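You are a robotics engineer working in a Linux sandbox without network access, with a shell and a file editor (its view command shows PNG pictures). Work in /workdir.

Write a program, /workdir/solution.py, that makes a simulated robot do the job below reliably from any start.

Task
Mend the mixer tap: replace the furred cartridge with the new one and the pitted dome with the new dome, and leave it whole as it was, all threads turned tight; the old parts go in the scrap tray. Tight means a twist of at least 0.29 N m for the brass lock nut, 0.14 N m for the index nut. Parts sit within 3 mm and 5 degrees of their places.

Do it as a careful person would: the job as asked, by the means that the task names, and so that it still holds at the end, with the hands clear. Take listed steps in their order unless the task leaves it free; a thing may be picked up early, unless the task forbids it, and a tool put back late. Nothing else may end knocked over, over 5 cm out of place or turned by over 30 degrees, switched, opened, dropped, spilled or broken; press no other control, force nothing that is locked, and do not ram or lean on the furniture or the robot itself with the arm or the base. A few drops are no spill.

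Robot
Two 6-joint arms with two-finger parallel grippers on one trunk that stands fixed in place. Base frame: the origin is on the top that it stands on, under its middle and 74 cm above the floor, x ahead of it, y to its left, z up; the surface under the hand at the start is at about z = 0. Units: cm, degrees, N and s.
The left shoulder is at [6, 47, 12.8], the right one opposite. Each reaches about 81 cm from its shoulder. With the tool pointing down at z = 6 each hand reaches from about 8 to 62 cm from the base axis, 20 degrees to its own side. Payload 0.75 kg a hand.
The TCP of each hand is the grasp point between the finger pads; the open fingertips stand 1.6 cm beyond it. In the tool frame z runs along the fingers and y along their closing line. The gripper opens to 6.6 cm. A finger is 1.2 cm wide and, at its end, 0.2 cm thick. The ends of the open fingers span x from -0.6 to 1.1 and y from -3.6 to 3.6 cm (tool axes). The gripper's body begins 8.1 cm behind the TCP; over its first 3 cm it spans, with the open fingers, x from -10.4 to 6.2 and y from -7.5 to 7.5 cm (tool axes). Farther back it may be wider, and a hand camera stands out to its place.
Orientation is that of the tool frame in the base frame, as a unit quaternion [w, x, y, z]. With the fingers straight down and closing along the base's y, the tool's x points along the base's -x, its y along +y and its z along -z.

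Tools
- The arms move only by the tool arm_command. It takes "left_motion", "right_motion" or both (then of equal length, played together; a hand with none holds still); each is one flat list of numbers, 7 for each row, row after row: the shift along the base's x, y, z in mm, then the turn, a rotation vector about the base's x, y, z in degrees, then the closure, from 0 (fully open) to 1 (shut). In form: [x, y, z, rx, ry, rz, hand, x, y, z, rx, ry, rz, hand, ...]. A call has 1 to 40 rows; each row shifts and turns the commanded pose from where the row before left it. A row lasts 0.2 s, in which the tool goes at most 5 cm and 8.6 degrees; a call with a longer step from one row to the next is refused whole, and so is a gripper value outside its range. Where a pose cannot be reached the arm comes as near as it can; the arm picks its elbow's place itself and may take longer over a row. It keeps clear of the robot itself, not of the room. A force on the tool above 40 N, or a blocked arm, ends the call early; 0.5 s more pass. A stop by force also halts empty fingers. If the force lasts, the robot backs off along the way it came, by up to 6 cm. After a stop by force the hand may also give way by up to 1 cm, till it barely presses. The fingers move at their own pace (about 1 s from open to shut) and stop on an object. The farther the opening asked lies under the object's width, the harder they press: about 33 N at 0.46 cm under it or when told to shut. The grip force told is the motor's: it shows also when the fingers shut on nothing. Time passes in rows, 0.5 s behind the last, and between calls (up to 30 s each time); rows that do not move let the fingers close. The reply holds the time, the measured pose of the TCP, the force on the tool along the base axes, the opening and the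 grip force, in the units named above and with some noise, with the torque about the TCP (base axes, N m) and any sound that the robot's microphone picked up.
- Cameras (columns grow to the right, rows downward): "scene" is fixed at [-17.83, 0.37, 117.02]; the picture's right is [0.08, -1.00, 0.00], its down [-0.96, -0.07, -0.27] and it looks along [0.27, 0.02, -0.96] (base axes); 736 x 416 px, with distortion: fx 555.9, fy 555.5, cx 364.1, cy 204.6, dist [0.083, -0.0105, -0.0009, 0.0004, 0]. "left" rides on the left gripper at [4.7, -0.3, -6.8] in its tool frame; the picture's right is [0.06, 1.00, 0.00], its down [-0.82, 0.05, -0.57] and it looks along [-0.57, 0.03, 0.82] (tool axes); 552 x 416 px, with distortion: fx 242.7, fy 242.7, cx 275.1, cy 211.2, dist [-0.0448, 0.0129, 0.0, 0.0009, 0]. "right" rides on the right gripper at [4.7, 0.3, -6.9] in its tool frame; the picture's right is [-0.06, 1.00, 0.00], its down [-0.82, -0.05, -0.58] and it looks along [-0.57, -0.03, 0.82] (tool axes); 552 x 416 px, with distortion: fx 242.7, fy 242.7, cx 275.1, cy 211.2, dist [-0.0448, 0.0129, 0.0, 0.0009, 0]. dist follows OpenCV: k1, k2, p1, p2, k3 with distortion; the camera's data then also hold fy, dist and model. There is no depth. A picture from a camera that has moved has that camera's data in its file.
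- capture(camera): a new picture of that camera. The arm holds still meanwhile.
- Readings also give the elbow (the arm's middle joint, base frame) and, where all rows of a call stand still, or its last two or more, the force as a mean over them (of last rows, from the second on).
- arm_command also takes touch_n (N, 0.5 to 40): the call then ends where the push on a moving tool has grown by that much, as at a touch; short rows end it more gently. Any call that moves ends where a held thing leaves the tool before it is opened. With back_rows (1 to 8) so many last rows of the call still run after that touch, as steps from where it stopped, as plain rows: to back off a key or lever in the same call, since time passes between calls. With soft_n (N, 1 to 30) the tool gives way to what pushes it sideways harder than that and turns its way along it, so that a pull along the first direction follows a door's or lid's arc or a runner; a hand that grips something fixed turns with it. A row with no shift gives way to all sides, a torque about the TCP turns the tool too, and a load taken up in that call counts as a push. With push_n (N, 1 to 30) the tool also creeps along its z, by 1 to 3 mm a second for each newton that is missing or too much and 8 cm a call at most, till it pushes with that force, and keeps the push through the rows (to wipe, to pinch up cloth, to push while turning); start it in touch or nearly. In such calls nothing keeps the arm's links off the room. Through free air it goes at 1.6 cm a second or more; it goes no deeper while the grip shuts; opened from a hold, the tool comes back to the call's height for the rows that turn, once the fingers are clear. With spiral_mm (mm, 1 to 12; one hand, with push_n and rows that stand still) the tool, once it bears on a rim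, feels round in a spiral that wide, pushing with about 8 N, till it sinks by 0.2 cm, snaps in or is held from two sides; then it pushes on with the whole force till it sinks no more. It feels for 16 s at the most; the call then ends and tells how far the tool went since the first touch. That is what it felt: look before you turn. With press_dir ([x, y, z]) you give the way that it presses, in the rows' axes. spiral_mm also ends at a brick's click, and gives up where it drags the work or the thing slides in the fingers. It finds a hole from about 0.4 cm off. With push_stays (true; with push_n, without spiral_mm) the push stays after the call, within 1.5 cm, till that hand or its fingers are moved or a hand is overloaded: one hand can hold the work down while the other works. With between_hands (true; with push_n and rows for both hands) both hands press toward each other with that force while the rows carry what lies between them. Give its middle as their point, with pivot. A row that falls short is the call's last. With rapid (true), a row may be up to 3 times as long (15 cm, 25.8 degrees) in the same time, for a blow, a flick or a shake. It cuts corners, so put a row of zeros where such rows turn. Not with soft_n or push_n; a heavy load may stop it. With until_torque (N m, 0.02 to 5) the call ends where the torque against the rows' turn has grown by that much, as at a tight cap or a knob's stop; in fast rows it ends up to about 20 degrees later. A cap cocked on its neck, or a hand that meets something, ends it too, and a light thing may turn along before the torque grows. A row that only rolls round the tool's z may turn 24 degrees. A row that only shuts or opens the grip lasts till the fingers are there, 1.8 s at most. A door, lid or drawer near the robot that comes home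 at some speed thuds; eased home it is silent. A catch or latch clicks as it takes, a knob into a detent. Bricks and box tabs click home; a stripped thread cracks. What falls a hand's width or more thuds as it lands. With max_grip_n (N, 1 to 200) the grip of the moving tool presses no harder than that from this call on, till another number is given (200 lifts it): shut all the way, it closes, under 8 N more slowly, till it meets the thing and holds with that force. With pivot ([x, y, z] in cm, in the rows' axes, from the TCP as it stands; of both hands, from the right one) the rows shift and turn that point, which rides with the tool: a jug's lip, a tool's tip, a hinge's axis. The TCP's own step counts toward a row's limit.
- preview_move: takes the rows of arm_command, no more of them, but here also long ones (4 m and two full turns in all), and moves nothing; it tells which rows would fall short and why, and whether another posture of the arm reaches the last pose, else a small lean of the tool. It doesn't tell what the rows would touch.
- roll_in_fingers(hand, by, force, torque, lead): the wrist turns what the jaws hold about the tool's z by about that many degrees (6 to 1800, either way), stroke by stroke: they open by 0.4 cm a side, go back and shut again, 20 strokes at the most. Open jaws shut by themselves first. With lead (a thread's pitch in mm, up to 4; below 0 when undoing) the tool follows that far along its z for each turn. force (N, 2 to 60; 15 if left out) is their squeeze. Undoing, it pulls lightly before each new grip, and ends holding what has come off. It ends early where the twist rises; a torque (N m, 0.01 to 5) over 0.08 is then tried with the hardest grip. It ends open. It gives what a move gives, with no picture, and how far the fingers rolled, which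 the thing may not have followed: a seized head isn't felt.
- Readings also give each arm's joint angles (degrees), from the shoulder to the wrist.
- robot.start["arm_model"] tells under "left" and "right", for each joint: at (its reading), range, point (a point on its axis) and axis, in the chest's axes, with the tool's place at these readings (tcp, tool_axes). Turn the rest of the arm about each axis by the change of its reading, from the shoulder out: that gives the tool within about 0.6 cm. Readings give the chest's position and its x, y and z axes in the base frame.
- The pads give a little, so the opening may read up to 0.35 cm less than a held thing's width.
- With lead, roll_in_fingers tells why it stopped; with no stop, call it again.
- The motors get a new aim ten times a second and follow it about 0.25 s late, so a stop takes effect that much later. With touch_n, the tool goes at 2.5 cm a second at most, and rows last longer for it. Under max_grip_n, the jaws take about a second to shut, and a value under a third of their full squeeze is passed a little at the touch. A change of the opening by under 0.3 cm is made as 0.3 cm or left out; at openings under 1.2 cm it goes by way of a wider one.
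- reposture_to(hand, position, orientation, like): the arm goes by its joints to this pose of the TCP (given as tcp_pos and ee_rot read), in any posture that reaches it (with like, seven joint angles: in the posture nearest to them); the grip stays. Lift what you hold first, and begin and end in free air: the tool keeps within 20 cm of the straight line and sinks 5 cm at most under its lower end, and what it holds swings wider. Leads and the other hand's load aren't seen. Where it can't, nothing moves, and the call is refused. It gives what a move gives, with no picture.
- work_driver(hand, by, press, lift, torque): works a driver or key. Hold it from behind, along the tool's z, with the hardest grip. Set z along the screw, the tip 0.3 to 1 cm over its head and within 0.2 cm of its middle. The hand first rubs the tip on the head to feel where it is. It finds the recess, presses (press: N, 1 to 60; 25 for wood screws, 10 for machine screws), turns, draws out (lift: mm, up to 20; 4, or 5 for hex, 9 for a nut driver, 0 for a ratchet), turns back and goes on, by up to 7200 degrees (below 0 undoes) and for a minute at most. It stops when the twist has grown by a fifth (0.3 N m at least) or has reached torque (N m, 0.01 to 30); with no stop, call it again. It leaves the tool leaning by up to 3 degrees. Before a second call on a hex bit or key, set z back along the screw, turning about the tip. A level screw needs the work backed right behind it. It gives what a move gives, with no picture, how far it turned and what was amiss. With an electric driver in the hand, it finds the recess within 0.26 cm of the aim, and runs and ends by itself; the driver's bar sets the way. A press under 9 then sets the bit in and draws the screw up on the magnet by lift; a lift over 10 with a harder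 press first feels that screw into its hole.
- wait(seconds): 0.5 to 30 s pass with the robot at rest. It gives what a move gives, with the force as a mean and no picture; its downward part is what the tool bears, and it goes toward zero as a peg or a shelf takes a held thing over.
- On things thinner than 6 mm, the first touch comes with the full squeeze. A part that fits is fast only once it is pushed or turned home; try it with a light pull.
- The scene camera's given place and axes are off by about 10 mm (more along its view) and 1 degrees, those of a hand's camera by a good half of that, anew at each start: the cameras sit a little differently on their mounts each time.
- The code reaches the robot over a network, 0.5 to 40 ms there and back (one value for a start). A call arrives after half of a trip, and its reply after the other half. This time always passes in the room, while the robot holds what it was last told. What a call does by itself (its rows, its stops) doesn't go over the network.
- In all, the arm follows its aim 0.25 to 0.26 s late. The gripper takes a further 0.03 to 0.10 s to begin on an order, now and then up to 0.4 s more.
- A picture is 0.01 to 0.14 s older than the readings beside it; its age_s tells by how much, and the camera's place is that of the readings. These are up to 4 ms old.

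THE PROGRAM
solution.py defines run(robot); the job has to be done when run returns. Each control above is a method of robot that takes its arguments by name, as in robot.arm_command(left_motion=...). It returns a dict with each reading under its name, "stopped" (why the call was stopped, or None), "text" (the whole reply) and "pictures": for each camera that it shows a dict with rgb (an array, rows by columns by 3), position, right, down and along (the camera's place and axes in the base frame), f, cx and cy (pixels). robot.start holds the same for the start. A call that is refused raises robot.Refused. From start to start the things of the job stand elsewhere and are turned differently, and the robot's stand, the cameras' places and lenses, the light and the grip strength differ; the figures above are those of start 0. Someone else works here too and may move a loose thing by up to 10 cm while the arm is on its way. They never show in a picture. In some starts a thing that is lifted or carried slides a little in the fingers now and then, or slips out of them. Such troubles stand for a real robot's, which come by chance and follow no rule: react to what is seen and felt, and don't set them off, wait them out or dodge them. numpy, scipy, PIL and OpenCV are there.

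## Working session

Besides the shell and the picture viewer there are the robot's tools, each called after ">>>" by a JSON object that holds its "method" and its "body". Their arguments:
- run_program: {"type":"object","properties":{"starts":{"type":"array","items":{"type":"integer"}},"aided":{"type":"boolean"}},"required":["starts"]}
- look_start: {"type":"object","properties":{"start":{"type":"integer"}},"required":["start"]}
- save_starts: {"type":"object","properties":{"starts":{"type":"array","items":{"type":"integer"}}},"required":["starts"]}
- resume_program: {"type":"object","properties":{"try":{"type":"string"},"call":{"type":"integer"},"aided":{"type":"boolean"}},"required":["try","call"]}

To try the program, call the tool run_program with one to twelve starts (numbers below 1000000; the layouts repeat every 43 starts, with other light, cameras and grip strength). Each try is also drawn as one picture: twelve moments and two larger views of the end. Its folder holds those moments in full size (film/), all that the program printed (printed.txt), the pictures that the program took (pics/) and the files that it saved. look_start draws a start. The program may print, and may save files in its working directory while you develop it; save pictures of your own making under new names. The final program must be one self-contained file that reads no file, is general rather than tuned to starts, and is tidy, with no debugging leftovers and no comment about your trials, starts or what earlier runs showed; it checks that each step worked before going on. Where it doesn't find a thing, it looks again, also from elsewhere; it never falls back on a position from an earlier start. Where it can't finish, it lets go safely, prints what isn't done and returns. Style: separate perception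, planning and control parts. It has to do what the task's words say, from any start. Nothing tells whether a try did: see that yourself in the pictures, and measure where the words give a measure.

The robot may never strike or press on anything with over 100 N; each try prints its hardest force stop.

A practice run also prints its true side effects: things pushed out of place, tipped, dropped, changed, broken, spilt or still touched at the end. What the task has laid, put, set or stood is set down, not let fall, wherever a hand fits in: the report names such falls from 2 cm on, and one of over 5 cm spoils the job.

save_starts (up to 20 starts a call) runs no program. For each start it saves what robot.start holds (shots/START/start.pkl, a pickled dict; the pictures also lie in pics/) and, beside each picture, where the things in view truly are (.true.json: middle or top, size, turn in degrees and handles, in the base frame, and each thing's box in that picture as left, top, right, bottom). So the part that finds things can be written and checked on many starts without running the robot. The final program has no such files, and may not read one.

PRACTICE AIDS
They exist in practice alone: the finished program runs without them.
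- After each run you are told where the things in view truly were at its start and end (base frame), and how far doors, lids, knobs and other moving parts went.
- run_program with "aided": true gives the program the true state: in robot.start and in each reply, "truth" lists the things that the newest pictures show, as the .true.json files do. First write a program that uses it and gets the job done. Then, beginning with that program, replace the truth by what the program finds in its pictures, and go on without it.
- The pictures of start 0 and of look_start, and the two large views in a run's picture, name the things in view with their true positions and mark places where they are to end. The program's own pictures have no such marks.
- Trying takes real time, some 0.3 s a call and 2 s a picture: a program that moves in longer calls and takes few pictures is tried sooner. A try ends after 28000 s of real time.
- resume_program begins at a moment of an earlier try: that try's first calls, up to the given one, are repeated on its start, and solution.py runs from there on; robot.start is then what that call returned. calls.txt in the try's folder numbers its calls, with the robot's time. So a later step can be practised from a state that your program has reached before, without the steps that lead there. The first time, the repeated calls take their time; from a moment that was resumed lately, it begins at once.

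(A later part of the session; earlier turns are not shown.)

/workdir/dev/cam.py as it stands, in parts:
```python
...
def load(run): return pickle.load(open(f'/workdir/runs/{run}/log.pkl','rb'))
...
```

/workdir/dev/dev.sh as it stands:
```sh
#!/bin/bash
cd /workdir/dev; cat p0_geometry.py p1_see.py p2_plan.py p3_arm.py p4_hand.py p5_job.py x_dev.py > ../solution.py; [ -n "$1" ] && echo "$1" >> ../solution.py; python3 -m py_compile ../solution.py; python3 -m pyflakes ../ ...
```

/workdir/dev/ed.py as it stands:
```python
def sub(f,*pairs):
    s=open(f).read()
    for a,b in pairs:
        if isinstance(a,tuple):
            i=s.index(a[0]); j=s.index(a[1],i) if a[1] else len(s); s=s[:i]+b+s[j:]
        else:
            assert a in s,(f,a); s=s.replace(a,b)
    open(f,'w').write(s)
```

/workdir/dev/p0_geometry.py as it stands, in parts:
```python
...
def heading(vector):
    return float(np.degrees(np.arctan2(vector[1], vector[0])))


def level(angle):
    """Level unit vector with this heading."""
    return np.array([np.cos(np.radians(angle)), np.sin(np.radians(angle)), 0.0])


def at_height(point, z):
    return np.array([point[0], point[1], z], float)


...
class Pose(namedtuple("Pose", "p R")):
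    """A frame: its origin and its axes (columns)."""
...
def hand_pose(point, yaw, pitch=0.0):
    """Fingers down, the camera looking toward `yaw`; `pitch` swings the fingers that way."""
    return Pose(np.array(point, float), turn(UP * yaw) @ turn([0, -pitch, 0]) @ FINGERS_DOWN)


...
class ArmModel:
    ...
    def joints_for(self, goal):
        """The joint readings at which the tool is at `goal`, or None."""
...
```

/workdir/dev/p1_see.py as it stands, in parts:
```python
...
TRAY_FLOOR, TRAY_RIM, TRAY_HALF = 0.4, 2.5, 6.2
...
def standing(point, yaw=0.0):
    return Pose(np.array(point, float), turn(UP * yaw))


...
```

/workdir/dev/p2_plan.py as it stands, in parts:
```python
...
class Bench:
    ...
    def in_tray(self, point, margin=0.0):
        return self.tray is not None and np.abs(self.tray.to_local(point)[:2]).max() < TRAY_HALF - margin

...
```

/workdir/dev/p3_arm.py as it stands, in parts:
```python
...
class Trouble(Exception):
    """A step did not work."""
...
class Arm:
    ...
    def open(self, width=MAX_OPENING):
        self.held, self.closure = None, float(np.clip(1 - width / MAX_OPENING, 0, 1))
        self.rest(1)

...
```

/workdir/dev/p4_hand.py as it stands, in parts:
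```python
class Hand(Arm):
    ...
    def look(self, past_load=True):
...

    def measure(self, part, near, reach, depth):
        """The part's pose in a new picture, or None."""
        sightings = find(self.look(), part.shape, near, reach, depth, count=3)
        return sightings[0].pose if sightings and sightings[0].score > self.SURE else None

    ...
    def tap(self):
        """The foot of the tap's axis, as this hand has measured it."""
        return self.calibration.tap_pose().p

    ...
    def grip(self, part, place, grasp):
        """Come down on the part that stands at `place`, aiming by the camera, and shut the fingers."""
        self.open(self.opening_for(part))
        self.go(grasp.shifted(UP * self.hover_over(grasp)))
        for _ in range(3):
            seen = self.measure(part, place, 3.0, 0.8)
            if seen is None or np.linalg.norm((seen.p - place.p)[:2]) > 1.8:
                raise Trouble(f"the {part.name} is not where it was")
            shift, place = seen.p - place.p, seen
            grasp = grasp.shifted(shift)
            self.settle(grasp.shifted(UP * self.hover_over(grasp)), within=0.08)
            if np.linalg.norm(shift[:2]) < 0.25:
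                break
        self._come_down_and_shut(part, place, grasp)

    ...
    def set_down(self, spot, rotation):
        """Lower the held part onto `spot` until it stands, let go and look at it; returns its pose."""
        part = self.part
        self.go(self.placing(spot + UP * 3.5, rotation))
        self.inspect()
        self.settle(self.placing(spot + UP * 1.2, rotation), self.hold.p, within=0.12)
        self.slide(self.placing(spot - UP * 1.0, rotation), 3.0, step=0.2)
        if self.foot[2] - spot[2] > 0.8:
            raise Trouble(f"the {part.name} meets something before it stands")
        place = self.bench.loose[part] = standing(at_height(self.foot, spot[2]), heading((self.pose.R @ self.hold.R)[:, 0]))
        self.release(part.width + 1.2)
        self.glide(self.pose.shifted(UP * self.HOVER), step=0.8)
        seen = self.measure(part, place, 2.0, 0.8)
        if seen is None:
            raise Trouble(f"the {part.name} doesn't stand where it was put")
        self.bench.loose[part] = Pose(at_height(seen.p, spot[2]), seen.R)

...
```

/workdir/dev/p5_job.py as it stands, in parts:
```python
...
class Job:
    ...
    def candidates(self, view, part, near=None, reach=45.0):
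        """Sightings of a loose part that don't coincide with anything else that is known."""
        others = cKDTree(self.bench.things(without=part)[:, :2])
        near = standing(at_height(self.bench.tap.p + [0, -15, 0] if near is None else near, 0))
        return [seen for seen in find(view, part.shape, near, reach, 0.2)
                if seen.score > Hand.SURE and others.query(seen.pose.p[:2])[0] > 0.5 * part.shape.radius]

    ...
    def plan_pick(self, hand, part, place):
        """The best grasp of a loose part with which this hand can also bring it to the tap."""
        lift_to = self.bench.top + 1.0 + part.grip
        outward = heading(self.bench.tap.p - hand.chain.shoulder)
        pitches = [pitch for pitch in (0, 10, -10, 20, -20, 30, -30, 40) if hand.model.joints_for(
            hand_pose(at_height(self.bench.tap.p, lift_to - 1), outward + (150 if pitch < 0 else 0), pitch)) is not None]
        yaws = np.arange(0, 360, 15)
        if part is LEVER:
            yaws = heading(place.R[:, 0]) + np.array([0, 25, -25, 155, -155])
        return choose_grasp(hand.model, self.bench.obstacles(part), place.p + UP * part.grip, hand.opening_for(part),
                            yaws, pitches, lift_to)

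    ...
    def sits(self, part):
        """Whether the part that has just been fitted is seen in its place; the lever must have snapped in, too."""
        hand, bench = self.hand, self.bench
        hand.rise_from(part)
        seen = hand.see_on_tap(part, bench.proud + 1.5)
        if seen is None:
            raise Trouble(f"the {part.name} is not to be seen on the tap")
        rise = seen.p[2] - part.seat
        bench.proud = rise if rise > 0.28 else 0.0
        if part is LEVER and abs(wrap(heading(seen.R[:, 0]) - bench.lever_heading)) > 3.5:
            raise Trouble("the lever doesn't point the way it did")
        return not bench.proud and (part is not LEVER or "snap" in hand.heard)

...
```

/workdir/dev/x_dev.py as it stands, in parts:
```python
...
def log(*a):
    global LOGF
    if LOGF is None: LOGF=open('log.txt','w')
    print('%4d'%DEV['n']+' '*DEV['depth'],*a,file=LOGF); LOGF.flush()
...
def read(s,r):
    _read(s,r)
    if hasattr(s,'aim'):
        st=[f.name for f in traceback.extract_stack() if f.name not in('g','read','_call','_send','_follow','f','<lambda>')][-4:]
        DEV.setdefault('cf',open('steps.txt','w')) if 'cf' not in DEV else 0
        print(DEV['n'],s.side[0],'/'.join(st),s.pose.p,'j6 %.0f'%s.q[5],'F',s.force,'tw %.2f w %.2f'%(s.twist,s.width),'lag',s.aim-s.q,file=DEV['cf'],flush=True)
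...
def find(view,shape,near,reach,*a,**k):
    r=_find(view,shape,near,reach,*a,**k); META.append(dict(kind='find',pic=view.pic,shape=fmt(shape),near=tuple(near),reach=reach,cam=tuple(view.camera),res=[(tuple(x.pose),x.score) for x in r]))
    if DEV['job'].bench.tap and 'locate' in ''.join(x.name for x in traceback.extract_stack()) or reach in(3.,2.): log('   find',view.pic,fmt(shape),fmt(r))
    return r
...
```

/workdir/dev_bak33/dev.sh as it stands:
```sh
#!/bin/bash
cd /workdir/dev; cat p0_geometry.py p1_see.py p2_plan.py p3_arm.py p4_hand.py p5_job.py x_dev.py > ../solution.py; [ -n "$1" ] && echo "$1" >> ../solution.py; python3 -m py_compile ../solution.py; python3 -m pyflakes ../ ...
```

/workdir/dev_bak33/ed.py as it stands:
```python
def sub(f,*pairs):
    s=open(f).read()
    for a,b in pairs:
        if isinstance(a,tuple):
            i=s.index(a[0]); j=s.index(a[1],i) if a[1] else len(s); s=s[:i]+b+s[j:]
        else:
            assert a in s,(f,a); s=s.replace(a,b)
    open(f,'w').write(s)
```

```bash
cd /workdir/dev && for s in 2 11; do awk '/> install index nut/,/> screw_on/' ../runs/034_start$s/log.txt | cut -c1-220 | head -70; done
```

```text
 895 > install index nut
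 895  > pick index nut
 895   > locate index nut
 900       find 78 index nut [[ 36.2  -14.74   0.  ]/0 s0.61, [ 32.8  -25.64  -0.  ]/0 s0.00, [ 37.31 -24.9   -0.  ]/0 s0.00]
 900   plan_pick right index nut [ 36.2  -14.74   0.  ]/0 -> [ 36.2  -14.74   2.  ]/y45/t0 room 5.2
 900   > grip index nut [ 36.2  -14.74   0.  ]/0 [ 36.2  -14.74   2.  ]/y45/t0
 905       find 79 index nut [[ 36.55 -14.73  -1.05]/0 s0.65]
 905    measure index nut [ 36.2  -14.74   0.  ]/0 3.00 0.80 -> [ 36.55 -14.73  -1.05]/0 TRUE [ 36.  -15.1   0. ] tilt 0 err [ 0.56  0.22 -1.05]
 914       find 80 index nut [[ 36.73 -14.55  -1.53]/0 s0.64]
 914    measure index nut [ 36.55 -14.73  -1.05]/0 3.00 0.80 -> [ 36.73 -14.55  -1.53]/0 TRUE [ 36.  -15.1   0. ] tilt 0 err [ 0.74  0.39 -1.53]
 920       find 81 index nut [[ 36.89 -14.3   -2.46]/0 s0.60]
 920    measure index nut [ 36.73 -14.55  -1.53]/0 3.00 0.80 -> [ 36.89 -14.3   -2.46]/0 TRUE [ 36.  -15.1   0. ] tilt 0 err [ 0.9   0.65 -2.46]
 924    slide [ 36.89 -14.3   -0.46]/y45/t0 4.00 -> 2.11 p [ 36.9  -14.24   1.64] F [-1.  -1.3 17.2]
 924    !! TROUBLE in grip something is in the way of the fingers at the index nut p [ 36.9  -14.24   1.64] w 3.98
 924  > free_hand
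 928  > pick index nut
 928   > locate index nut
 931       find 82 index nut [[ 36.19 -14.74   0.  ]/0 s0.64, [ 37.49 -25.05  -0.  ]/-0 s0.00, [ 32.73 -25.81   0.  ]/-0 s0.00]
 931   plan_pick right index nut [ 36.19 -14.74   0.  ]/0 -> [ 36.19 -14.74   2.  ]/y45/t0 room 5.2
 931   > grip index nut [ 36.19 -14.74   0.  ]/0 [ 36.19 -14.74   2.  ]/y45/t0
 936       find 83 index nut [[ 36.15 -14.87   0.02]/0 s0.63]
 936    measure index nut [ 36.19 -14.74   0.  ]/0 3.00 0.80 -> [ 36.15 -14.87   0.02]/0 TRUE [ 36.  -15.1   0. ] tilt 0 err [0.16 0.07 0.02]
 945    slide [ 36.15 -14.87   2.02]/y45/t0 4.00 -> -0.07 p [ 36.12 -14.93   1.95] F [2.5 1.8 0.8]
 950    close 30.00 -> 2.26
 953   inspect -> None index nut hold [-0.06 -0.    1.91] pitch -0.4 s0.75 TRUE [ 36.2 -14.9   4. ] tilt 0 err [0.18 0.08 0.01]
 953  > mount index nut
 953   > lower_onto_tap . [20.60, 20.50, 2.00]
 958    inspect -> None index nut hold [-0.06  0.    1.89] pitch -0.5 s0.78 TRUE [24.1  0.  22.3] tilt 0 err [-0.05 -0.02  0.04]
 976    slide [24.04  0.16 21.69]/y-173/t0 2.00 -> 0.83 p [23.94  0.43 22.51] F [ 4.2 11.8  6.8]
 977    slide [24.04  0.16 22.99]/y-173/t0 25.00 -> -0.02 p [23.96  0.2  23.01] F [ -5.4 -12.3  -6.3]
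 979    inspect -> None index nut hold [-0.05  0.    1.87] pitch -0.4 s0.70 TRUE [23.9  0.  21.1] tilt 0 err [0.03 0.04 0.03]
 987    settle failed [ 0.16 -0.    0.23]
 994    slide [24.04  0.16 21.67]/y-173/t0 2.00 -> 0.28 p [24.04  0.14 21.96] F [ 4.3 13.5  6.1]
 995    slide [24.04  0.16 21.07]/y-173/t0 2.00 -> 0.88 p [24.04  0.13 21.96] F [ 4.6 10.6  6.2]
 995   > screw_on index nut [0.08, 4.50, 0.14]
 926 > install index nut
 926  > pick index nut
 926   > locate index nut
 931       find 71 index nut [[  9.77 -11.91   0.03]/-0 s0.49, [  5.52 -21.91  -0.  ]/0 s0.00, [  5.54 -21.91   0.  ]/0 s0.00]
 931   plan_pick right index nut [  9.77 -11.91   0.03]/-0 -> [  9.77 -11.91   2.03]/y90/t0 room 4.1
 931   > grip index nut [  9.77 -11.91   0.03]/-0 [  9.77 -11.91   2.03]/y90/t0
 936       find 72 index nut []
 936    measure index nut [  9.77 -11.91   0.03]/-0 3.00 0.80 -> None
 936    !! TROUBLE in grip the index nut is not where it was p [  9.6  -12.     5.39] w 4.0
 936  > free_hand
 939  > pick index nut
 939   > locate index nut
 942       find 73 index nut [[ 0.84 -9.46 -0.01]/-0 s0.46, [  5.84 -22.19  -0.  ]/0 s0.00, [  5.6  -22.39  -0.  ]/0 s0.00]
 942   plan_pick right index nut [ 0.84 -9.46 -0.01]/-0 -> [ 0.84 -9.46  1.99]/y-255/t30 room 2.6
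 942   > grip index nut [ 0.84 -9.46 -0.01]/-0 [ 0.84 -9.46  1.99]/y-255/t30
 947       find 74 index nut [[ 0.84 -9.68 -0.16]/-0 s0.75]
 947    measure index nut [ 0.84 -9.46 -0.01]/-0 3.00 0.80 -> [ 0.84 -9.68 -0.16]/-0 TRUE [ 0.6 -9.6  0. ] tilt 0 err [ 0.26 -0.26 -0.16]
 958    slide [ 0.84 -9.68  1.84]/y-255/t30 4.00 -> -0.10 p [ 0.83 -9.71  1.74] F [ 0.3 -4.4  1.9]
 959    close 30.00 -> 2.29
 962   inspect -> None index nut hold [ 1.06 -0.01  1.64] pitch 29.4 s0.72 TRUE [ 0.5 -9.5  4. ] tilt 0 err [ 0.23 -0.18 -0.14]
 962  > mount index nut
 962   !! TROUBLE in mount the index nut is askew in the fingers p [ 0.68 -9.42  5.81] w 2.29
 962  > free_hand
 962   > park
 967    > set_down [ 10. -12.   0.] .
 971     inspect -> None index nut hold [ 1.05 -0.01  1.68] pitch 29.8 s0.87 TRUE [  9.8 -11.9   3.5] tilt 1 err [ 0.31 -0.15 -0.1 ]
 984     slide [  9.96 -11.91   0.98]/y-255/t29 3.00 -> 0.92 p [  9.95 -11.84   1.9 ] F [-0.2 -2.9  8.6]
 989        find 78 index nut [[  9.85 -11.94  -0.05]/-0 s0.74]
 989     measure index nut [  9.98 -11.92   0.  ]/-0 2.00 0.80 -> [  9.85 -11.94  -0.05]/-0 TRUE [  9.6 -11.9   0. ] tilt 0 err [ 0.26 -0.22 -0.05]
 991  > pick index nut
 991   > locate index nut
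 994       find 79 index nut [[  9.7  -11.85  -0.01]/0 s0.52, [  5.6  -22.12  -0.  ]/0 s0.00, [  5.41 -22.3   -0.  ]/-0 s0.00]
 994   plan_pick right index nut [  9.7  -11.85  -0.01]/0 -> [  9.7  -11.85   1.99]/y90/t0 room 4.0
 994   > grip index nut [  9.7  -11.85  -0.01]/0 [  9.7  -11.85   1.99]/y90/t0
 999       find 80 index nut [[  9.74 -11.96  -0.01]/0 s0.65]
 999    measure index nut [  9.7  -11.85  -0.01]/0 3.00 0.80 -> [  9.74 -11.96  -0.01]/0 TRUE [  9.6 -11.9   0. ] tilt 0 err [ 0.16 -0.24 -0.01]
1007    slide [  9.74 -11.96   1.99]/y90/t0 4.00 -> -0.17 p [  9.76 -11.99   1.82] F [-0.8 -1.6  0.2]
1008    close 30.00 -> 2.26
1011   inspect -> None index nut hold [0.02 0.   1.91] pitch -0.4 s0.82 TRUE [  9.6 -11.8   4. ] tilt 0 err [ 0.15 -0.21 -0.1 ]
1011  > mount index nut
1011   > lower_onto_tap . [20.60, 20.50, 2.00]
1016    inspect -> None index nut hold [0.03 0.   1.89] pitch -0.1 s0.75 TRUE [24.1 -0.1 22.1] tilt 0 err [ 0.01 -0.01 -0.06]
1031    settle failed [-0.09 -0.08  0.01]
1036    slide [23.96  0.18 21.69]/y-173/t0 2.00 -> 0.26 p [23.98  0.17 21.95] F [ 4.8 12.8  5.2]
1037    slide [23.96  0.18 21.09]/y-173/t0 2.00 -> 0.86 p [23.99  0.17 21.95] F [ 1.6  7.1 10.4]
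1037   > screw_on index nut [0.08, 4.50, 0.14]
```

```bash
cd /workdir/dev && cat > lv.py <<'EOF'
import pickle,sys,glob,numpy as np,re
for d in sys.argv[1:]:
    m=pickle.load(open(d+'/meta.pkl','rb'))
    out=[];last=None
    for e in m['meta']:
        if e['kind']=='view':
            for t in e['truth'] or []:
                if 'lever' in t['name'] and 'centre' in t:
                    v=(round(t['yaw']+270),round(t['foot_top_z'][0],1))
                    if v!=last: out.append('%d:%d@%.1f'%(e['pic'],*v)); last=v
    L=open(d+'/log.txt').read()
    print(d[-12:],re.search(r'lever (\S+) tray',L).group(1),re.findall(r'swing (\S+)',L),[x for x in re.findall(r'see_on_tap lever .*?\]/(\S+)',L)],' '.join(out[-6:]))
EOF
python3 lv.py ../runs/034_start* ../runs/033_start*; ./G 10 "^ *[0-9]+ +TAP" 90
```

```text
/034_start10 119.2 ['0.18'] ['120', '120', '121'] 29:369@3.0 30:369@0.0 65:369@3.8 66:120@22.2 67:120@17.4 68:120@17.3
/034_start11 119.3 ['-0.01'] ['121', '118', '117'] 29:443@3.0 30:443@0.0 67:442@4.1 68:117@22.1 69:117@17.4 70:117@17.3
/034_start13 122.0 ['0.84'] ['122', '120', '119'] 30:445@0.0 83:98@0.0 86:98@4.2 87:120@21.9 88:117@17.4 89:117@17.3
/034_start14 119.7 ['-0.64'] ['119', '118', '119'] 29:395@3.5 30:394@0.0 66:394@3.7 67:119@22.0 68:118@17.4 69:118@17.3
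s/034_start2 121.0 ['0.57'] ['121', '122', '122'] 29:376@2.9 30:376@0.0 74:376@3.8 75:121@22.0 76:121@17.4 77:121@17.3
s/034_start3 119.8 ['0.07'] ['119', '120', '121'] 29:398@3.4 30:397@0.0 66:398@3.9 67:120@22.0 68:120@17.4 69:120@17.3
s/034_start5 119.5 ['-0.24'] ['120', '121', '119'] 29:389@3.0 30:388@0.0 65:388@3.6 66:121@22.0 67:121@17.4 68:121@17.3
s/034_start6 120.4 ['0.12'] ['120', '120', '120'] 29:390@3.2 30:390@0.0 65:390@3.8 66:121@21.9 67:121@17.4 68:121@17.3
s/034_start7 119.9 ['-1.18'] ['120', '121', '121'] 29:384@3.0 30:385@0.0 65:385@3.6 66:121@22.1 67:121@17.4 68:121@17.3
s/034_start9 121.3 ['0.72'] ['122', '122', '122'] 29:115@3.2 30:115@0.0 65:115@4.1 66:120@21.7 67:120@17.4 68:120@17.3
s/033_start1 119.8 ['-0.51'] ['120', '121'] 29:395@22.0 30:396@3.5 31:396@0.0 79:395@3.7 80:121@21.9 81:121@17.3
/033_start13 122.1 ['0.71'] ['122', '123'] 28:444@22.3 29:445@3.5 30:445@0.0 99:445@3.7 100:120@21.8 101:120@17.3
/033_start19 121.3 ['1.02'] ['122', '123'] 28:392@22.3 29:394@3.3 30:394@0.0 65:395@3.8 66:122@22.2 67:121@17.3
/033_start23 121.3 ['0.07'] ['120', '119'] 28:393@21.8 29:393@2.8 30:394@0.0 79:394@3.8 80:120@22.1 81:119@17.3
/033_start27 119.7 ['1.09'] ['121', '119'] 29:390@3.6 30:391@0.0 65:392@0.0 67:393@3.8 68:119@21.8 69:118@17.3
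/033_start30 120.1 ['-0.69'] ['120', '118'] 28:380@22.3 29:341@3.5 30:341@0.0 65:340@3.9 66:119@21.6 67:118@17.3
s/033_start4 120.3 ['0.04'] ['121', '121'] 30:320@3.7 31:320@0.0 66:325@0.0 70:324@3.6 71:120@22.1 72:120@17.3
/033_start42 120.9 ['0.20'] ['121', '121'] 28:397@22.1 29:398@3.4 30:398@0.0 65:399@4.1 66:120@22.1 67:120@17.3
s/033_start8 119.6 ['-0.49'] ['120', '120'] 28:386@21.7 29:386@3.1 30:387@0.0 67:387@4.1 68:121@22.2 69:121@17.3
== 034_start10
  66 TAP [23.98 -0.06  0.  ]/-0 true [24.  0.  0.] lever 119.2 tray [ 31.97 -29.19   0.  ]
== 034_start11
  68 TAP [23.98  0.18  0.  ]/0 true [24.  0.  0.] lever 119.3 tray [ 20.93 -30.85   0.  ]/
== 034_start13
  67 TAP [34.03 -3.76  0.  ]/2 true [34. -5.  0.] lever 122.0 tray [ 41.39 -21.     0.  ]/
== 034_start14
  68 TAP [24.    0.02  0.  ]/0 true [24.  0.  0.] lever 119.7 tray [ 30.18 -32.95   0.  ]/
== 034_start2
  66 TAP [23.99  0.15  0.  ]/0 true [24.  0.  0.] lever 121.0 tray [ 32.48 -31.31   0.  ]/
== 034_start3
  66 TAP [18.92 -4.92  0.  ]/0 true [19. -5.  0.] lever 119.8 tray [ 26.91 -37.72   0.  ]/
== 034_start5
  68 TAP [23.95 -0.09  0.  ]/-1 true [24.  0.  0.] lever 119.5 tray [ 19.8  -24.79   0.  ]
== 034_start6
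  66 TAP [18.92 -5.05  0.  ]/0 true [19. -5.  0.] lever 120.4 tray [ 16.55 -29.23   0.  ]/
== 034_start7
  67 TAP [23.93 -0.05  0.  ]/-1 true [24.  0.  0.] lever 119.9 tray [ 22.04 -31.89   0.  ]
== 034_start9
  66 TAP [33.98 -4.55  0.  ]/1 true [34. -5.  0.] lever 121.3 tray [ 37.58 -37.37   0.  ]/
```

```bash
cd /workdir/dev && python3 - <<'EOF'
from ed import sub
sub('p4_hand.py',
("""    def measure(self, part, near, reach, depth):
        \"\"\"The part's pose in a new picture, or None.\"\"\"
        sightings = find(self.look(), part.shape, near, reach, depth, count=3)
""","""    def measure(self, part, near, reach):
        \"\"\"The pose of a part that stands on the level of `near`, in a new picture; or None.\"\"\"
        sightings = find(self.look(), part.shape, near, reach, count=3)
"""),
("""        for _ in range(3):
            seen = self.measure(part, place, 3.0, 0.8)
""","""        floor = place.p[2]
        for _ in range(3):
            seen = self.measure(part, Pose(at_height(place.p, floor), place.R), 3.0)
"""),
("self.measure(part, place, 2.0, 0.8)","self.measure(part, place, 2.0)"),
)
sub('p5_job.py',
("""        outward = heading(self.bench.tap.p - hand.chain.shoulder)
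        pitches = [pitch for pitch in (0, 10, -10, 20, -20, 30, -30, 40) if hand.model.joints_for(
            hand_pose(at_height(self.bench.tap.p, lift_to - 1), outward + (150 if pitch < 0 else 0), pitch)) is not None]
""","""        outward = heading(self.bench.tap.p - hand.chain.shoulder)
        at_tap = at_height(self.bench.tap.p + level(outward) * (2.5 if hand is self.left else 0.0), lift_to - 1)
        pitches = [pitch for pitch in (0, 10, -10, 20, -20, 30, -30, 40)
                   if hand.model.joints_for(hand_pose(at_tap, outward + (150 if pitch < 0 else 0), pitch)) is not None]
"""),
("> 3.5:\n            raise Trouble(\"the lever doesn't point","> 3.0:\n            raise Trouble(\"the lever doesn't point"),
("""        near = standing(at_height(self.bench.tap.p + [0, -15, 0] if near is None else near, 0))
""","""        near = self.bench.tap.p + [0, -15, 0] if near is None else near
        near = standing(at_height(near, TRAY_FLOOR if self.bench.in_tray(near) else 0.0))
"""),
)
EOF
./dev.sh; ./G 10 "unscrew|rises|slide .* 7.00" 150 | head -40; for s in 13 2 9; do awk '/> check_scrap/,0' ../runs/034_start$s/log.txt | cut -c1-200; done; awk '/> remove index/,/> remove pitted/' ../runs/034_start11/log.txt | cut -c1-200 | grep -A22 -B12 TROUBLE; grep -B12 -A12 "left the fingers" ../runs/034_start11/log.txt | cut -c1-220
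```

```text
== 034_start10
  89   > unscrew index nut [0.08, 4.50, 0.14]
 189    slide [23.96  0.06 23.75]/y-174/t0 7.00 -> -0.22 p [24.02  0.08 23.97] F [ -5.1 -12.2  -6.3]
 338   > unscrew lock nut [0.15, 3.00, 0.29]
 394    slide [24.04 -0.01 17.99]/y-221/t1 7.00 -> -0.10 p [24.14 -0.02 18.09] F [-2.3 -4.9 -4.3]
== 034_start11
  89   > unscrew index nut [0.08, 4.50, 0.14]
 190    slide [24.05  0.24 23.02]/y-174/t1 7.00 -> 0.04 p [23.97  0.16 22.98] F [ -4.7 -11.   -5.4]
 347   > unscrew lock nut [0.15, 3.00, 0.29]
 420    slide [24.08  0.3  17.82]/y-221/t1 7.00 -> -0.04 p [24.12  0.27 17.86] F [ -3.2 -10.5  -4.7]
== 034_start13
  86   > unscrew index nut [0.08, 4.50, 0.14]
 175    slide [34.03 -3.7  23.71]/y80/t0 7.00 -> -0.28 p [33.99 -3.69 23.99] F [ 6.7 11.5  4.1]
 336   > unscrew lock nut [0.15, 3.00, 0.29]
 401    slide [34.01 -3.81 17.64]/y-233/t0 7.00 -> -0.41 p [34.12 -3.9  18.05] F [ 5.   7.7 -2. ]
== 034_start14
  82   > unscrew index nut [0.08, 4.50, 0.14]
 188    slide [24.03  0.11 23.4 ]/y-268/t0 7.00 -> -0.03 p [24.13  0.01 23.44] F [3.2 8.1 1.6]
 352   > unscrew lock nut [0.15, 3.00, 0.29]
 417    slide [23.9  -0.09 17.77]/y-220/t1 7.00 -> -0.00 p [23.88 -0.17 17.77] F [ 0.6  1.1 -4.5]
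== 034_start2
  85   > unscrew index nut [0.08, 4.50, 0.14]
 174    slide [23.96  0.11 23.14]/y-1/t1 7.00 -> 0.02 p [23.92  0.11 23.12] F [ -5.4 -12.   -5.9]
 346   > unscrew lock nut [0.15, 3.00, 0.29]
 412    slide [24.02  0.21 17.56]/y-221/t0 7.00 -> -0.08 p [24.12  0.44 17.63] F [ 4.   8.5 -0.1]
== 034_start3
  82   > unscrew index nut [0.08, 4.50, 0.14]
 164    slide [18.91 -5.04 23.38]/y3/t1 7.00 -> 0.02 p [18.83 -5.15 23.36] F [-3.5 -6.5 -3.4]
 310   > unscrew lock nut [0.15, 3.00, 0.29]
 373    slide [18.93 -4.78 18.06]/y-217/t1 7.00 -> 0.02 p [18.96 -4.74 18.04] F [ 1.1  2.7 -3.5]
== 034_start5
  82   > unscrew index nut [0.08, 4.50, 0.14]
 166    slide [23.94 -0.12 23.58]/y-2/t1 7.00 -> 0.02 p [23.98 -0.16 23.56] F [ -4.2 -11.9  -5.9]
 313   > unscrew lock nut [0.15, 3.00, 0.29]
 379    slide [23.98 -0.22 17.69]/y-221/t1 7.00 -> -0.41 p [23.99 -0.16 18.1 ] F [ 2.2  3.6 -2.9]
== 034_start6
  82   > unscrew index nut [0.08, 4.50, 0.14]
 170    slide [18.89 -4.94 23.8 ]/y2/t0 7.00 -> -0.05 p [18.91 -4.95 23.85] F [-0.2 -2.5 -4.1]
 311   > unscrew lock nut [0.15, 3.00, 0.29]
 378    slide [18.96 -5.05 17.89]/y-218/t1 7.00 -> 0.04 p [18.9  -5.17 17.85] F [-0.6 -1.4 -5.3]
1239 > check_scrap
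1239  > locate_tray
1246  > locate pitted dome
1249      find 99 pitted dome [[ 44.02 -22.66   0.04]/0 s0.87, [ 45.41 -20.63  -0.02]/0 s0.06, [ 50.27 -20.97  -0.02]/-0 s0.00]
1249  > locate furred cartridge
1252      find 100 furred cartridge [[ 37.99 -18.4    0.06]/0 s0.68, [ 41.97 -11.62   0.02]/0 s0.01]
1252 > free_hand
1257 END t 1349.5 real 1292 cpu 43 mem 228
1143 > check_scrap
1143  > locate_tray
1151  > locate pitted dome
1154      find 90 pitted dome [[ 35.17 -33.15   0.05]/0 s0.87]
1154  > locate furred cartridge
1158      find 91 furred cartridge [[ 29.13 -28.55   0.11]/-0 s0.64]
1158 > free_hand
1162 END t 1239.1 real 1208 cpu 34 mem 228
1022 > check_scrap
1022  > locate_tray
1030  > locate pitted dome
1033      find 76 pitted dome [[ 39.41 -39.9    0.01]/0 s0.82, [ 40.95 -38.27  -0.01]/0 s0.06]
1033  > locate furred cartridge
1036      find 77 furred cartridge [[ 34.9  -34.03   0.07]/0 s0.63]
1036 > free_hand
1040 END t 1087.2 real 1075 cpu 32 mem 228
 504    measure furred cartridge [ 19.75 -26.64   0.4 ]/156 2.00 0.80 -> [ 19.73 -26.7    0.49]/156 TRUE [ 19.6 -26.9   0.4] tilt 0 err [0.14 0.02 0.09]
 504 > install new cartridge
 504  > pick new cartridge
 504   > locate new cartridge
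 509       find 48 new cartridge [[ 24.54 -13.7   -0.06]/-0 s0.65]
 509   plan_pick right new cartridge [ 24.54 -13.7   -0.06]/-0 -> [ 24.54 -13.7    5.44]/y60/t0 room 2.7
 509   > grip new cartridge [ 24.54 -13.7   -0.06]/-0 [ 24.54 -13.7    5.44]/y60/t0
 514       find 49 new cartridge [[ 24.62 -13.8   -0.03]/0 s0.75, [ 27.61 -14.64  -0.08]/-0 s0.00]
 514    measure new cartridge [ 24.54 -13.7   -0.06]/-0 3.00 0.80 -> [ 24.62 -13.8   -0.03]/0 TRUE [ 24.5 -13.9   0. ] tilt 0 err [ 0.13 -0.08 -0.03]
 527    slide [ 24.62 -13.8    5.47]/y60/t0 4.00 -> -0.05 p [ 24.57 -13.75   5.42] F [-1.3 -1.7  0.3]
 535    close 30.00 -> 3.33
 536   TEXT arm_command ['stopped in row 8 (right hand): the held thing left the tool; the commanded pose is now the measured one']
 536   !! TROUBLE in pick the part left the fingers p [ 24.57 -13.73   9.07] w 0.0
 536  > free_hand
 541  > pick new cartridge
 541   > locate new cartridge
 545       find 50 new cartridge [[ 24.5  -13.65  -0.08]/-0 s0.66, [ 27.01 -15.35   0.02]/0 s0.00]
 545   plan_pick right new cartridge [ 24.5  -13.65  -0.08]/-0 -> [ 24.5  -13.65   5.42]/y60/t0 room 2.7
 545   > grip new cartridge [ 24.5  -13.65  -0.08]/-0 [ 24.5  -13.65   5.42]/y60/t0
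 550       find 51 new cartridge [[ 24.59 -13.78  -0.02]/0 s0.75, [ 27.61 -13.57  -0.16]/-0 s0.00]
 550    measure new cartridge [ 24.5  -13.65  -0.08]/-0 3.00 0.80 -> [ 24.59 -13.78  -0.02]/0 TRUE [ 24.4 -13.9   0. ] tilt 0 err [ 0.21 -0.06 -0.02]
 557    slide [ 24.59 -13.78   5.48]/y60/t0 4.00 -> 0.05 p [ 24.62 -13.77   5.53] F [ 3.3  5.4 -1.9]
 558    close 30.00 -> 3.33
 561   inspect -> None new cartridge hold [-0.01 -0.    5.45] pitch -2.2 s0.77 TRUE [ 24.5 -13.9   4.2] tilt 0 err [ 0.13 -0.04  0.09]
 561  > mount new cartridge
```

>>> {"method": "run_program", "body": {"starts": [15,16,17,18,20,21,22,24,25,26], "aided": true}}

```text
start 15: the program ran to its end; ended at 1162 s after 1116 calls; force stops 0; side effects: none; picture: runs/035_start15/film.png
truly, at the start (base frame, cm): new cartridge middle [45.6, -14.6, 5.0], turned 138.0 degrees; new dome middle [54.7, -16.0, 2.2], turned -122.0 degrees; tap lever middle [27.3, -2.0, 19.0], turned -150.0 degrees; index nut middle [29.0, -5.0, 20.5], turned -150.0 degrees; pitted dome middle [29.0, -5.0, 15.1], turned -150.0 degrees; mixer scrap top [27.2, -37.7, 0.4], turned -83.0 degrees; scrap tray middle [27.2, -37.7, 1.3], turned -83.0 degrees; large float middle [10.0, -29.0, 1.3], turned -79.0 degrees
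truly, at the end (base frame, cm): new dome middle [29.1, -5.0, 15.1], turned -89.0 degrees; tap lever middle [27.3, -2.0, 19.0], turned -150.0 degrees; index nut middle [29.0, -5.0, 20.5], turned 48.0 degrees; furred cartridge middle [30.1, -34.2, 5.4], turned -167.0 degrees; pitted dome middle [25.3, -40.1, 2.6], turned -166.0 degrees; mixer scrap top [27.2, -37.7, 0.4], turned -83.0 degrees; scrap tray middle [27.2, -37.7, 1.3], turned -83.0 degrees; large float middle [10.0, -29.0, 1.3], turned -79.0 degrees
The part left the fingers; trying again.
The lock nut is tightened to about 0.54 N m.
The index nut is tightened to about 0.23 N m.
The tap is mended.

start 16: the program ran to its end; ended at 1127 s after 1068 calls; force stops 0; side effects: none; picture: runs/035_start16/film.png
truly, at the start (base frame, cm): new cartridge middle [27.7, -23.3, 5.0], turned -171.0 degrees; new dome middle [28.1, -14.5, 2.2], turned 27.0 degrees; tap lever middle [17.3, -2.0, 19.0], turned -150.0 degrees; index nut middle [19.0, -5.0, 20.5], turned -150.0 degrees; pitted dome middle [19.0, -5.0, 15.1], turned -150.0 degrees; mixer scrap top [23.7, -36.3, 0.4], turned -78.0 degrees; scrap tray middle [23.7, -36.3, 1.3], turned -78.0 degrees; easing oil cap middle [61.0, -63.0, 15.2], turned -103.0 degrees; tap grease lid middle [59.0, -50.0, 4.2], turned -86.0 degrees; tap grease tub middle [59.0, -50.0, 2.4], turned -86.0 degrees; tap leaflet middle [39.9, 13.6, 13.3], turned -76.0 degrees; easing oil can middle [61.0, -63.0, 8.0], turned -103.0 degrees
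truly, at the end (base frame, cm): new dome middle [19.0, -5.1, 15.1], turned 161.0 degrees; tap lever middle [17.3, -2.0, 19.0], turned -150.0 degrees; index nut middle [19.0, -5.0, 20.5], turned 54.0 degrees; furred cartridge middle [26.1, -32.7, 5.4], turned -163.0 degrees; pitted dome middle [22.0, -38.9, 2.6], turned 110.0 degrees; mixer scrap top [23.7, -36.3, 0.4], turned -78.0 degrees; scrap tray middle [23.7, -36.3, 1.3], turned -78.0 degrees; easing oil cap middle [61.0, -63.0, 15.2], turned -103.0 degrees; tap grease lid middle [59.0, -50.0, 4.2], turned -86.0 degrees; tap leaflet middle [39.9, 13.6, 13.3], turned -76.0 degrees; tap grease tub middle [59.0, -50.0, 2.4], turned -86.0 degrees
The lock nut is not where it was; trying again.
The lock nut is tightened to about 0.49 N m.
The index nut is tightened to about 0.23 N m.
The tap is mended.

start 17: the program ran to its end; ended at 1175 s after 1114 calls; force stops 0; side effects: none; picture: runs/035_start17/film.png
truly, at the start (base frame, cm): new cartridge middle [9.0, -14.7, 5.0], turned 160.0 degrees; new dome middle [39.2, 4.0, 2.2], turned -30.0 degrees; tap lever middle [22.3, 3.0, 19.0], turned -150.0 degrees; index nut middle [24.0, 0.0, 20.5], turned -150.0 degrees; pitted dome middle [24.0, 0.0, 15.1], turned -150.0 degrees; mixer scrap top [22.6, -31.4, 0.4], turned -107.0 degrees; scrap tray middle [22.6, -31.4, 1.3], turned -107.0 degrees; tap leaflet middle [54.7, 31.4, 13.3], turned -92.0 degrees; large float middle [5.0, -24.0, 1.3], turned -79.0 degrees
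truly, at the end (base frame, cm): new dome middle [24.0, 0.0, 15.1], turned 0.0 degrees; tap lever middle [22.3, 2.9, 19.0], turned -150.0 degrees; index nut middle [24.0, 0.0, 20.5], turned 45.0 degrees; furred cartridge middle [20.7, -27.3, 5.4], turned -98.0 degrees; pitted dome middle [24.0, -34.0, 2.6], turned 172.0 degrees; mixer scrap top [22.6, -31.4, 0.4], turned -107.0 degrees; tap leaflet middle [54.7, 31.4, 13.3], turned -92.0 degrees; scrap tray middle [22.6, -31.4, 1.3], turned -107.0 degrees; easing oil cap middle [66.0, -58.0, 15.2], turned -103.0 degrees
The lock nut is tightened to about 0.55 N m.
The index nut is tightened to about 0.33 N m.
The tap is mended.

start 18: the program ran to its end; ended at 1131 s after 1031 calls; force stops 0; side effects: none; picture: runs/035_start18/film.png
truly, at the start (base frame, cm): new cartridge middle [9.7, -7.3, 5.0], turned 177.0 degrees; new dome middle [18.0, -16.5, 2.2], turned 10.0 degrees; tap lever middle [22.3, -2.0, 19.0], turned -150.0 degrees; index nut middle [24.0, -5.0, 20.5], turned -150.0 degrees; pitted dome middle [24.0, -5.0, 15.1], turned -150.0 degrees; mixer scrap top [34.0, -30.9, 0.4], turned -67.0 degrees; scrap tray middle [34.0, -30.9, 1.3], turned -67.0 degrees; tap leaflet middle [54.0, 27.5, 13.3], turned -106.0 degrees; large float middle [5.0, -29.0, 1.3], turned -79.0 degrees
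truly, at the end (base frame, cm): new dome middle [24.0, -4.9, 15.1], turned -154.0 degrees; tap lever middle [22.4, -2.0, 19.0], turned -151.0 degrees; index nut middle [24.0, -5.0, 20.5], turned 26.0 degrees; furred cartridge middle [35.5, -26.8, 5.4], turned 173.0 degrees; pitted dome middle [32.8, -33.5, 2.6], turned -157.0 degrees; mixer scrap top [34.0, -30.9, 0.4], turned -67.0 degrees; tap leaflet middle [54.0, 27.5, 13.3], turned -106.0 degrees; scrap tray middle [34.0, -30.9, 1.3], turned -67.0 degrees; easing oil cap middle [66.0, -63.0, 15.2], turned -103.0 degrees
The lock nut is tightened to about 0.47 N m.
The index nut is not where it was; trying again.
The index nut is tightened to about 0.22 N m.
The tap is mended.

start 20: the program ran to its end; ended at 887 s after 750 calls; force stops 0; side effects: none; picture: runs/035_start20/film.png
truly, at the start (base frame, cm): new cartridge middle [20.1, -18.5, 5.0], turned 63.0 degrees; new dome middle [18.0, 5.0, 2.2], turned 131.0 degrees; tap lever middle [27.3, -2.0, 19.0], turned -150.0 degrees; index nut middle [29.0, -5.0, 20.5], turned -150.0 degrees; pitted dome middle [29.0, -5.0, 15.1], turned -150.0 degrees; mixer scrap top [37.1, -32.2, 0.4], turned -85.0 degrees; scrap tray middle [37.1, -32.2, 1.3], turned -85.0 degrees; large float middle [10.0, -29.0, 1.3], turned -79.0 degrees
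truly, at the end (base frame, cm): new cartridge middle [20.1, -18.5, 5.0], turned 63.0 degrees; new dome middle [18.0, 5.0, 2.2], turned 131.0 degrees; brass lock nut middle [30.8, -48.6, 1.7], turned 122.0 degrees; tap lever middle [4.4, -15.8, 1.7], turned -99.0 degrees; index nut middle [14.2, -7.4, 0.8], turned -48.0 degrees; furred cartridge middle [28.1, -5.2, 17.8], turned -173.0 degrees; pitted dome middle [39.4, -34.2, 2.6], turned 102.0 degrees; mixer scrap top [37.1, -32.2, 0.4], turned -85.0 degrees; scrap tray middle [37.1, -32.2, 1.3], turned -85.0 degrees; large float middle [10.0, -29.0, 1.3], turned -79.0 degrees
The part left the fingers; trying again.
The furred cartridge is not to be seen; trying again.
The furred cartridge is not to be seen; trying again.
The furred cartridge is not to be seen; trying again.
Stopped: the furred cartridge is not to be seen. Not done: scrapping the furred cartridge, fitting the new cartridge, tightening the lock nut, fitting the new dome, fitting the lever, tightening the index nut, checking the scrap tray.

start 21: the program ran to its end; ended at 1185 s after 1106 calls; force stops 0; side effects: none; picture: runs/035_start21/film.png
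truly, at the start (base frame, cm): new cartridge middle [12.1, -9.5, 5.0], turned 47.0 degrees; new dome middle [40.0, -20.4, 2.2], turned 126.0 degrees; tap lever middle [22.3, -2.0, 19.0], turned -150.0 degrees; index nut middle [24.0, -5.0, 20.5], turned -150.0 degrees; pitted dome middle [24.0, -5.0, 15.1], turned -150.0 degrees; mixer scrap top [25.2, -36.2, 0.4], turned -107.0 degrees; scrap tray middle [25.2, -36.2, 1.3], turned -107.0 degrees; tap leaflet middle [52.3, 24.0, 13.3], turned -84.0 degrees; large float middle [5.0, -29.0, 1.3], turned -79.0 degrees
truly, at the end (base frame, cm): new dome middle [24.0, -5.1, 15.1], turned 141.0 degrees; tap lever middle [22.4, -2.0, 19.0], turned -151.0 degrees; index nut middle [24.0, -5.0, 20.5], turned 52.0 degrees; furred cartridge middle [23.3, -32.4, 5.4], turned -96.0 degrees; pitted dome middle [26.8, -38.8, 2.6], turned 173.0 degrees; mixer scrap top [25.2, -36.2, 0.4], turned -107.0 degrees; scrap tray middle [25.2, -36.2, 1.3], turned -107.0 degrees; tap leaflet middle [52.3, 24.0, 13.3], turned -84.0 degrees; easing oil cap middle [66.0, -63.0, 15.2], turned -103.0 degrees
The lock nut is not where it was; trying again.
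The lock nut is askew in the fingers; trying again.
The lock nut is tightened to about 0.62 N m.
The index nut is tightened to about 0.25 N m.
The tap is mended.

start 22: the program ran to its end; ended at 1147 s after 1084 calls; force stops 0; side effects: none; picture: runs/035_start22/film.png
truly, at the start (base frame, cm): new cartridge middle [32.4, -8.4, 5.0], turned -62.0 degrees; new dome middle [13.4, -5.6, 2.2], turned -158.0 degrees; tap lever middle [22.3, 3.0, 19.0], turned -150.0 degrees; index nut middle [24.0, 0.0, 20.5], turned -150.0 degrees; pitted dome middle [24.0, 0.0, 15.1], turned -150.0 degrees; mixer scrap top [18.9, -21.9, 0.4], turned -103.0 degrees; scrap tray middle [18.9, -21.9, 1.3], turned -103.0 degrees; tap leaflet middle [46.0, 27.5, 13.3], turned -83.0 degrees; large float middle [5.0, -24.0, 1.3], turned -79.0 degrees
truly, at the end (base frame, cm): new dome middle [24.0, 0.0, 15.1], turned -69.0 degrees; tap lever middle [22.2, 2.9, 19.0], turned -149.0 degrees; index nut middle [24.0, 0.0, 20.5], turned -75.0 degrees; furred cartridge middle [16.5, -18.2, 5.4], turned -144.0 degrees; pitted dome middle [20.4, -24.6, 2.6], turned 172.0 degrees; mixer scrap top [18.9, -21.9, 0.4], turned -103.0 degrees; tap leaflet middle [46.0, 27.5, 13.3], turned -83.0 degrees; easing oil cap middle [66.0, -58.0, 15.2], turned -103.0 degrees; scrap tray middle [18.9, -21.9, 1.3], turned -103.0 degrees
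The lock nut is tightened to about 0.52 N m.
The index nut is tightened to about 0.27 N m.
The tap is mended.

start 24: the program ran to its end; ended at 1299 s after 1205 calls; force stops 0; side effects: none; picture: runs/035_start24/film.png
truly, at the start (base frame, cm): new cartridge middle [18.1, -18.4, 5.0], turned 56.0 degrees; new dome middle [27.1, -14.1, 2.2], turned -56.0 degrees; tap lever middle [17.3, -2.0, 19.0], turned -150.0 degrees; index nut middle [19.0, -5.0, 20.5], turned -150.0 degrees; pitted dome middle [19.0, -5.0, 15.1], turned -150.0 degrees; mixer scrap top [31.9, -27.1, 0.4], turned -91.0 degrees; scrap tray middle [31.9, -27.1, 1.3], turned -91.0 degrees; large float middle [0.0, -29.0, 1.3], turned -79.0 degrees; tap leaflet middle [49.7, 15.4, 13.3], turned -107.0 degrees
truly, at the end (base frame, cm): new dome middle [18.9, -5.0, 15.1], turned 81.0 degrees; tap lever middle [17.3, -2.1, 19.0], turned -150.0 degrees; index nut middle [19.0, -5.0, 20.5], turned -24.0 degrees; furred cartridge middle [29.6, -25.9, 5.4], turned -177.0 degrees; pitted dome middle [34.3, -30.5, 2.6], turned -171.0 degrees; mixer scrap top [32.4, -29.6, 0.4], turned -95.0 degrees; scrap tray middle [32.4, -29.6, 1.3], turned -95.0 degrees; easing oil cap middle [61.0, -63.0, 15.2], turned -103.0 degrees; tap grease lid middle [59.0, -50.0, 4.2], turned -86.0 degrees; tap leaflet middle [49.7, 15.4, 13.3], turned -107.0 degrees; tap grease tub middle [59.0, -50.0, 2.4], turned -86.0 degrees
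The part left the fingers; trying again.
The lock nut is tightened to about 0.54 N m.
The lever is not to be seen on the tap; trying again.
The lever is not where it was; trying again.
The index nut is not where it was; trying again.
The index nut is tightened to about 0.24 N m.
The tap is mended.

start 25: the program ran to its end; ended at 1115 s after 1063 calls; force stops 0; side effects: none; picture: runs/035_start25/film.png
truly, at the start (base frame, cm): new cartridge middle [11.3, -9.9, 5.0], turned -4.0 degrees; new dome middle [32.3, -18.5, 2.2], turned -163.0 degrees; tap lever middle [27.3, -2.0, 19.0], turned -150.0 degrees; index nut middle [29.0, -5.0, 20.5], turned -150.0 degrees; pitted dome middle [29.0, -5.0, 15.1], turned -150.0 degrees; mixer scrap top [28.8, -33.1, 0.4], turned -5.0 degrees; scrap tray middle [28.8, -33.1, 1.3], turned -5.0 degrees; large float middle [10.0, -29.0, 1.3], turned -79.0 degrees; tap leaflet middle [55.8, 25.7, 13.3], turned -91.0 degrees
truly, at the end (base frame, cm): new dome middle [29.0, -5.0, 15.1], turned -27.0 degrees; tap lever middle [27.3, -2.0, 19.0], turned -151.0 degrees; index nut middle [29.0, -5.0, 20.5], turned 44.0 degrees; furred cartridge middle [25.8, -29.6, 5.4], turned -166.0 degrees; pitted dome middle [30.7, -35.6, 2.6], turned -167.0 degrees; mixer scrap top [28.8, -33.1, 0.4], turned -5.0 degrees; scrap tray middle [28.8, -33.1, 1.3], turned -5.0 degrees; tap leaflet middle [55.8, 25.7, 13.3], turned -91.0 degrees; large float middle [10.0, -29.0, 1.3], turned -79.0 degrees
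The lock nut is tightened to about 0.65 N m.
The index nut is tightened to about 0.35 N m.
The tap is mended.

start 26: the program ran to its end; ended at 1113 s after 1052 calls; force stops 0; side effects: none; picture: runs/035_start26/film.png
truly, at the start (base frame, cm): new cartridge middle [9.0, 2.2, 5.0], turned -59.0 degrees; new dome middle [46.5, -3.9, 2.2], turned -150.0 degrees; tap lever middle [22.3, -2.0, 19.0], turned -150.0 degrees; index nut middle [24.0, -5.0, 20.5], turned -150.0 degrees; pitted dome middle [24.0, -5.0, 15.1], turned -150.0 degrees; mixer scrap top [21.0, -27.2, 0.4], turned -101.0 degrees; tap leaflet middle [40.4, 35.0, 13.3], turned -111.0 degrees; scrap tray middle [21.0, -27.2, 1.3], turned -101.0 degrees; large float middle [5.0, -29.0, 1.3], turned -79.0 degrees
truly, at the end (base frame, cm): new dome middle [24.0, -5.1, 15.1], turned -135.0 degrees; tap lever middle [22.4, -2.0, 19.0], turned -152.0 degrees; index nut middle [24.0, -5.0, 20.5], turned 49.0 degrees; furred cartridge middle [18.5, -23.6, 5.4], turned -142.0 degrees; pitted dome middle [22.8, -29.8, 2.6], turned 176.0 degrees; mixer scrap top [21.0, -27.2, 0.4], turned -101.0 degrees; tap leaflet middle [40.4, 35.0, 13.3], turned -111.0 degrees; scrap tray middle [21.0, -27.2, 1.3], turned -101.0 degrees; easing oil cap middle [66.0, -63.0, 15.2], turned -103.0 degrees
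The lock nut is tightened to about 0.50 N m.
The index nut is tightened to about 0.24 N m.
The tap is mended.
```

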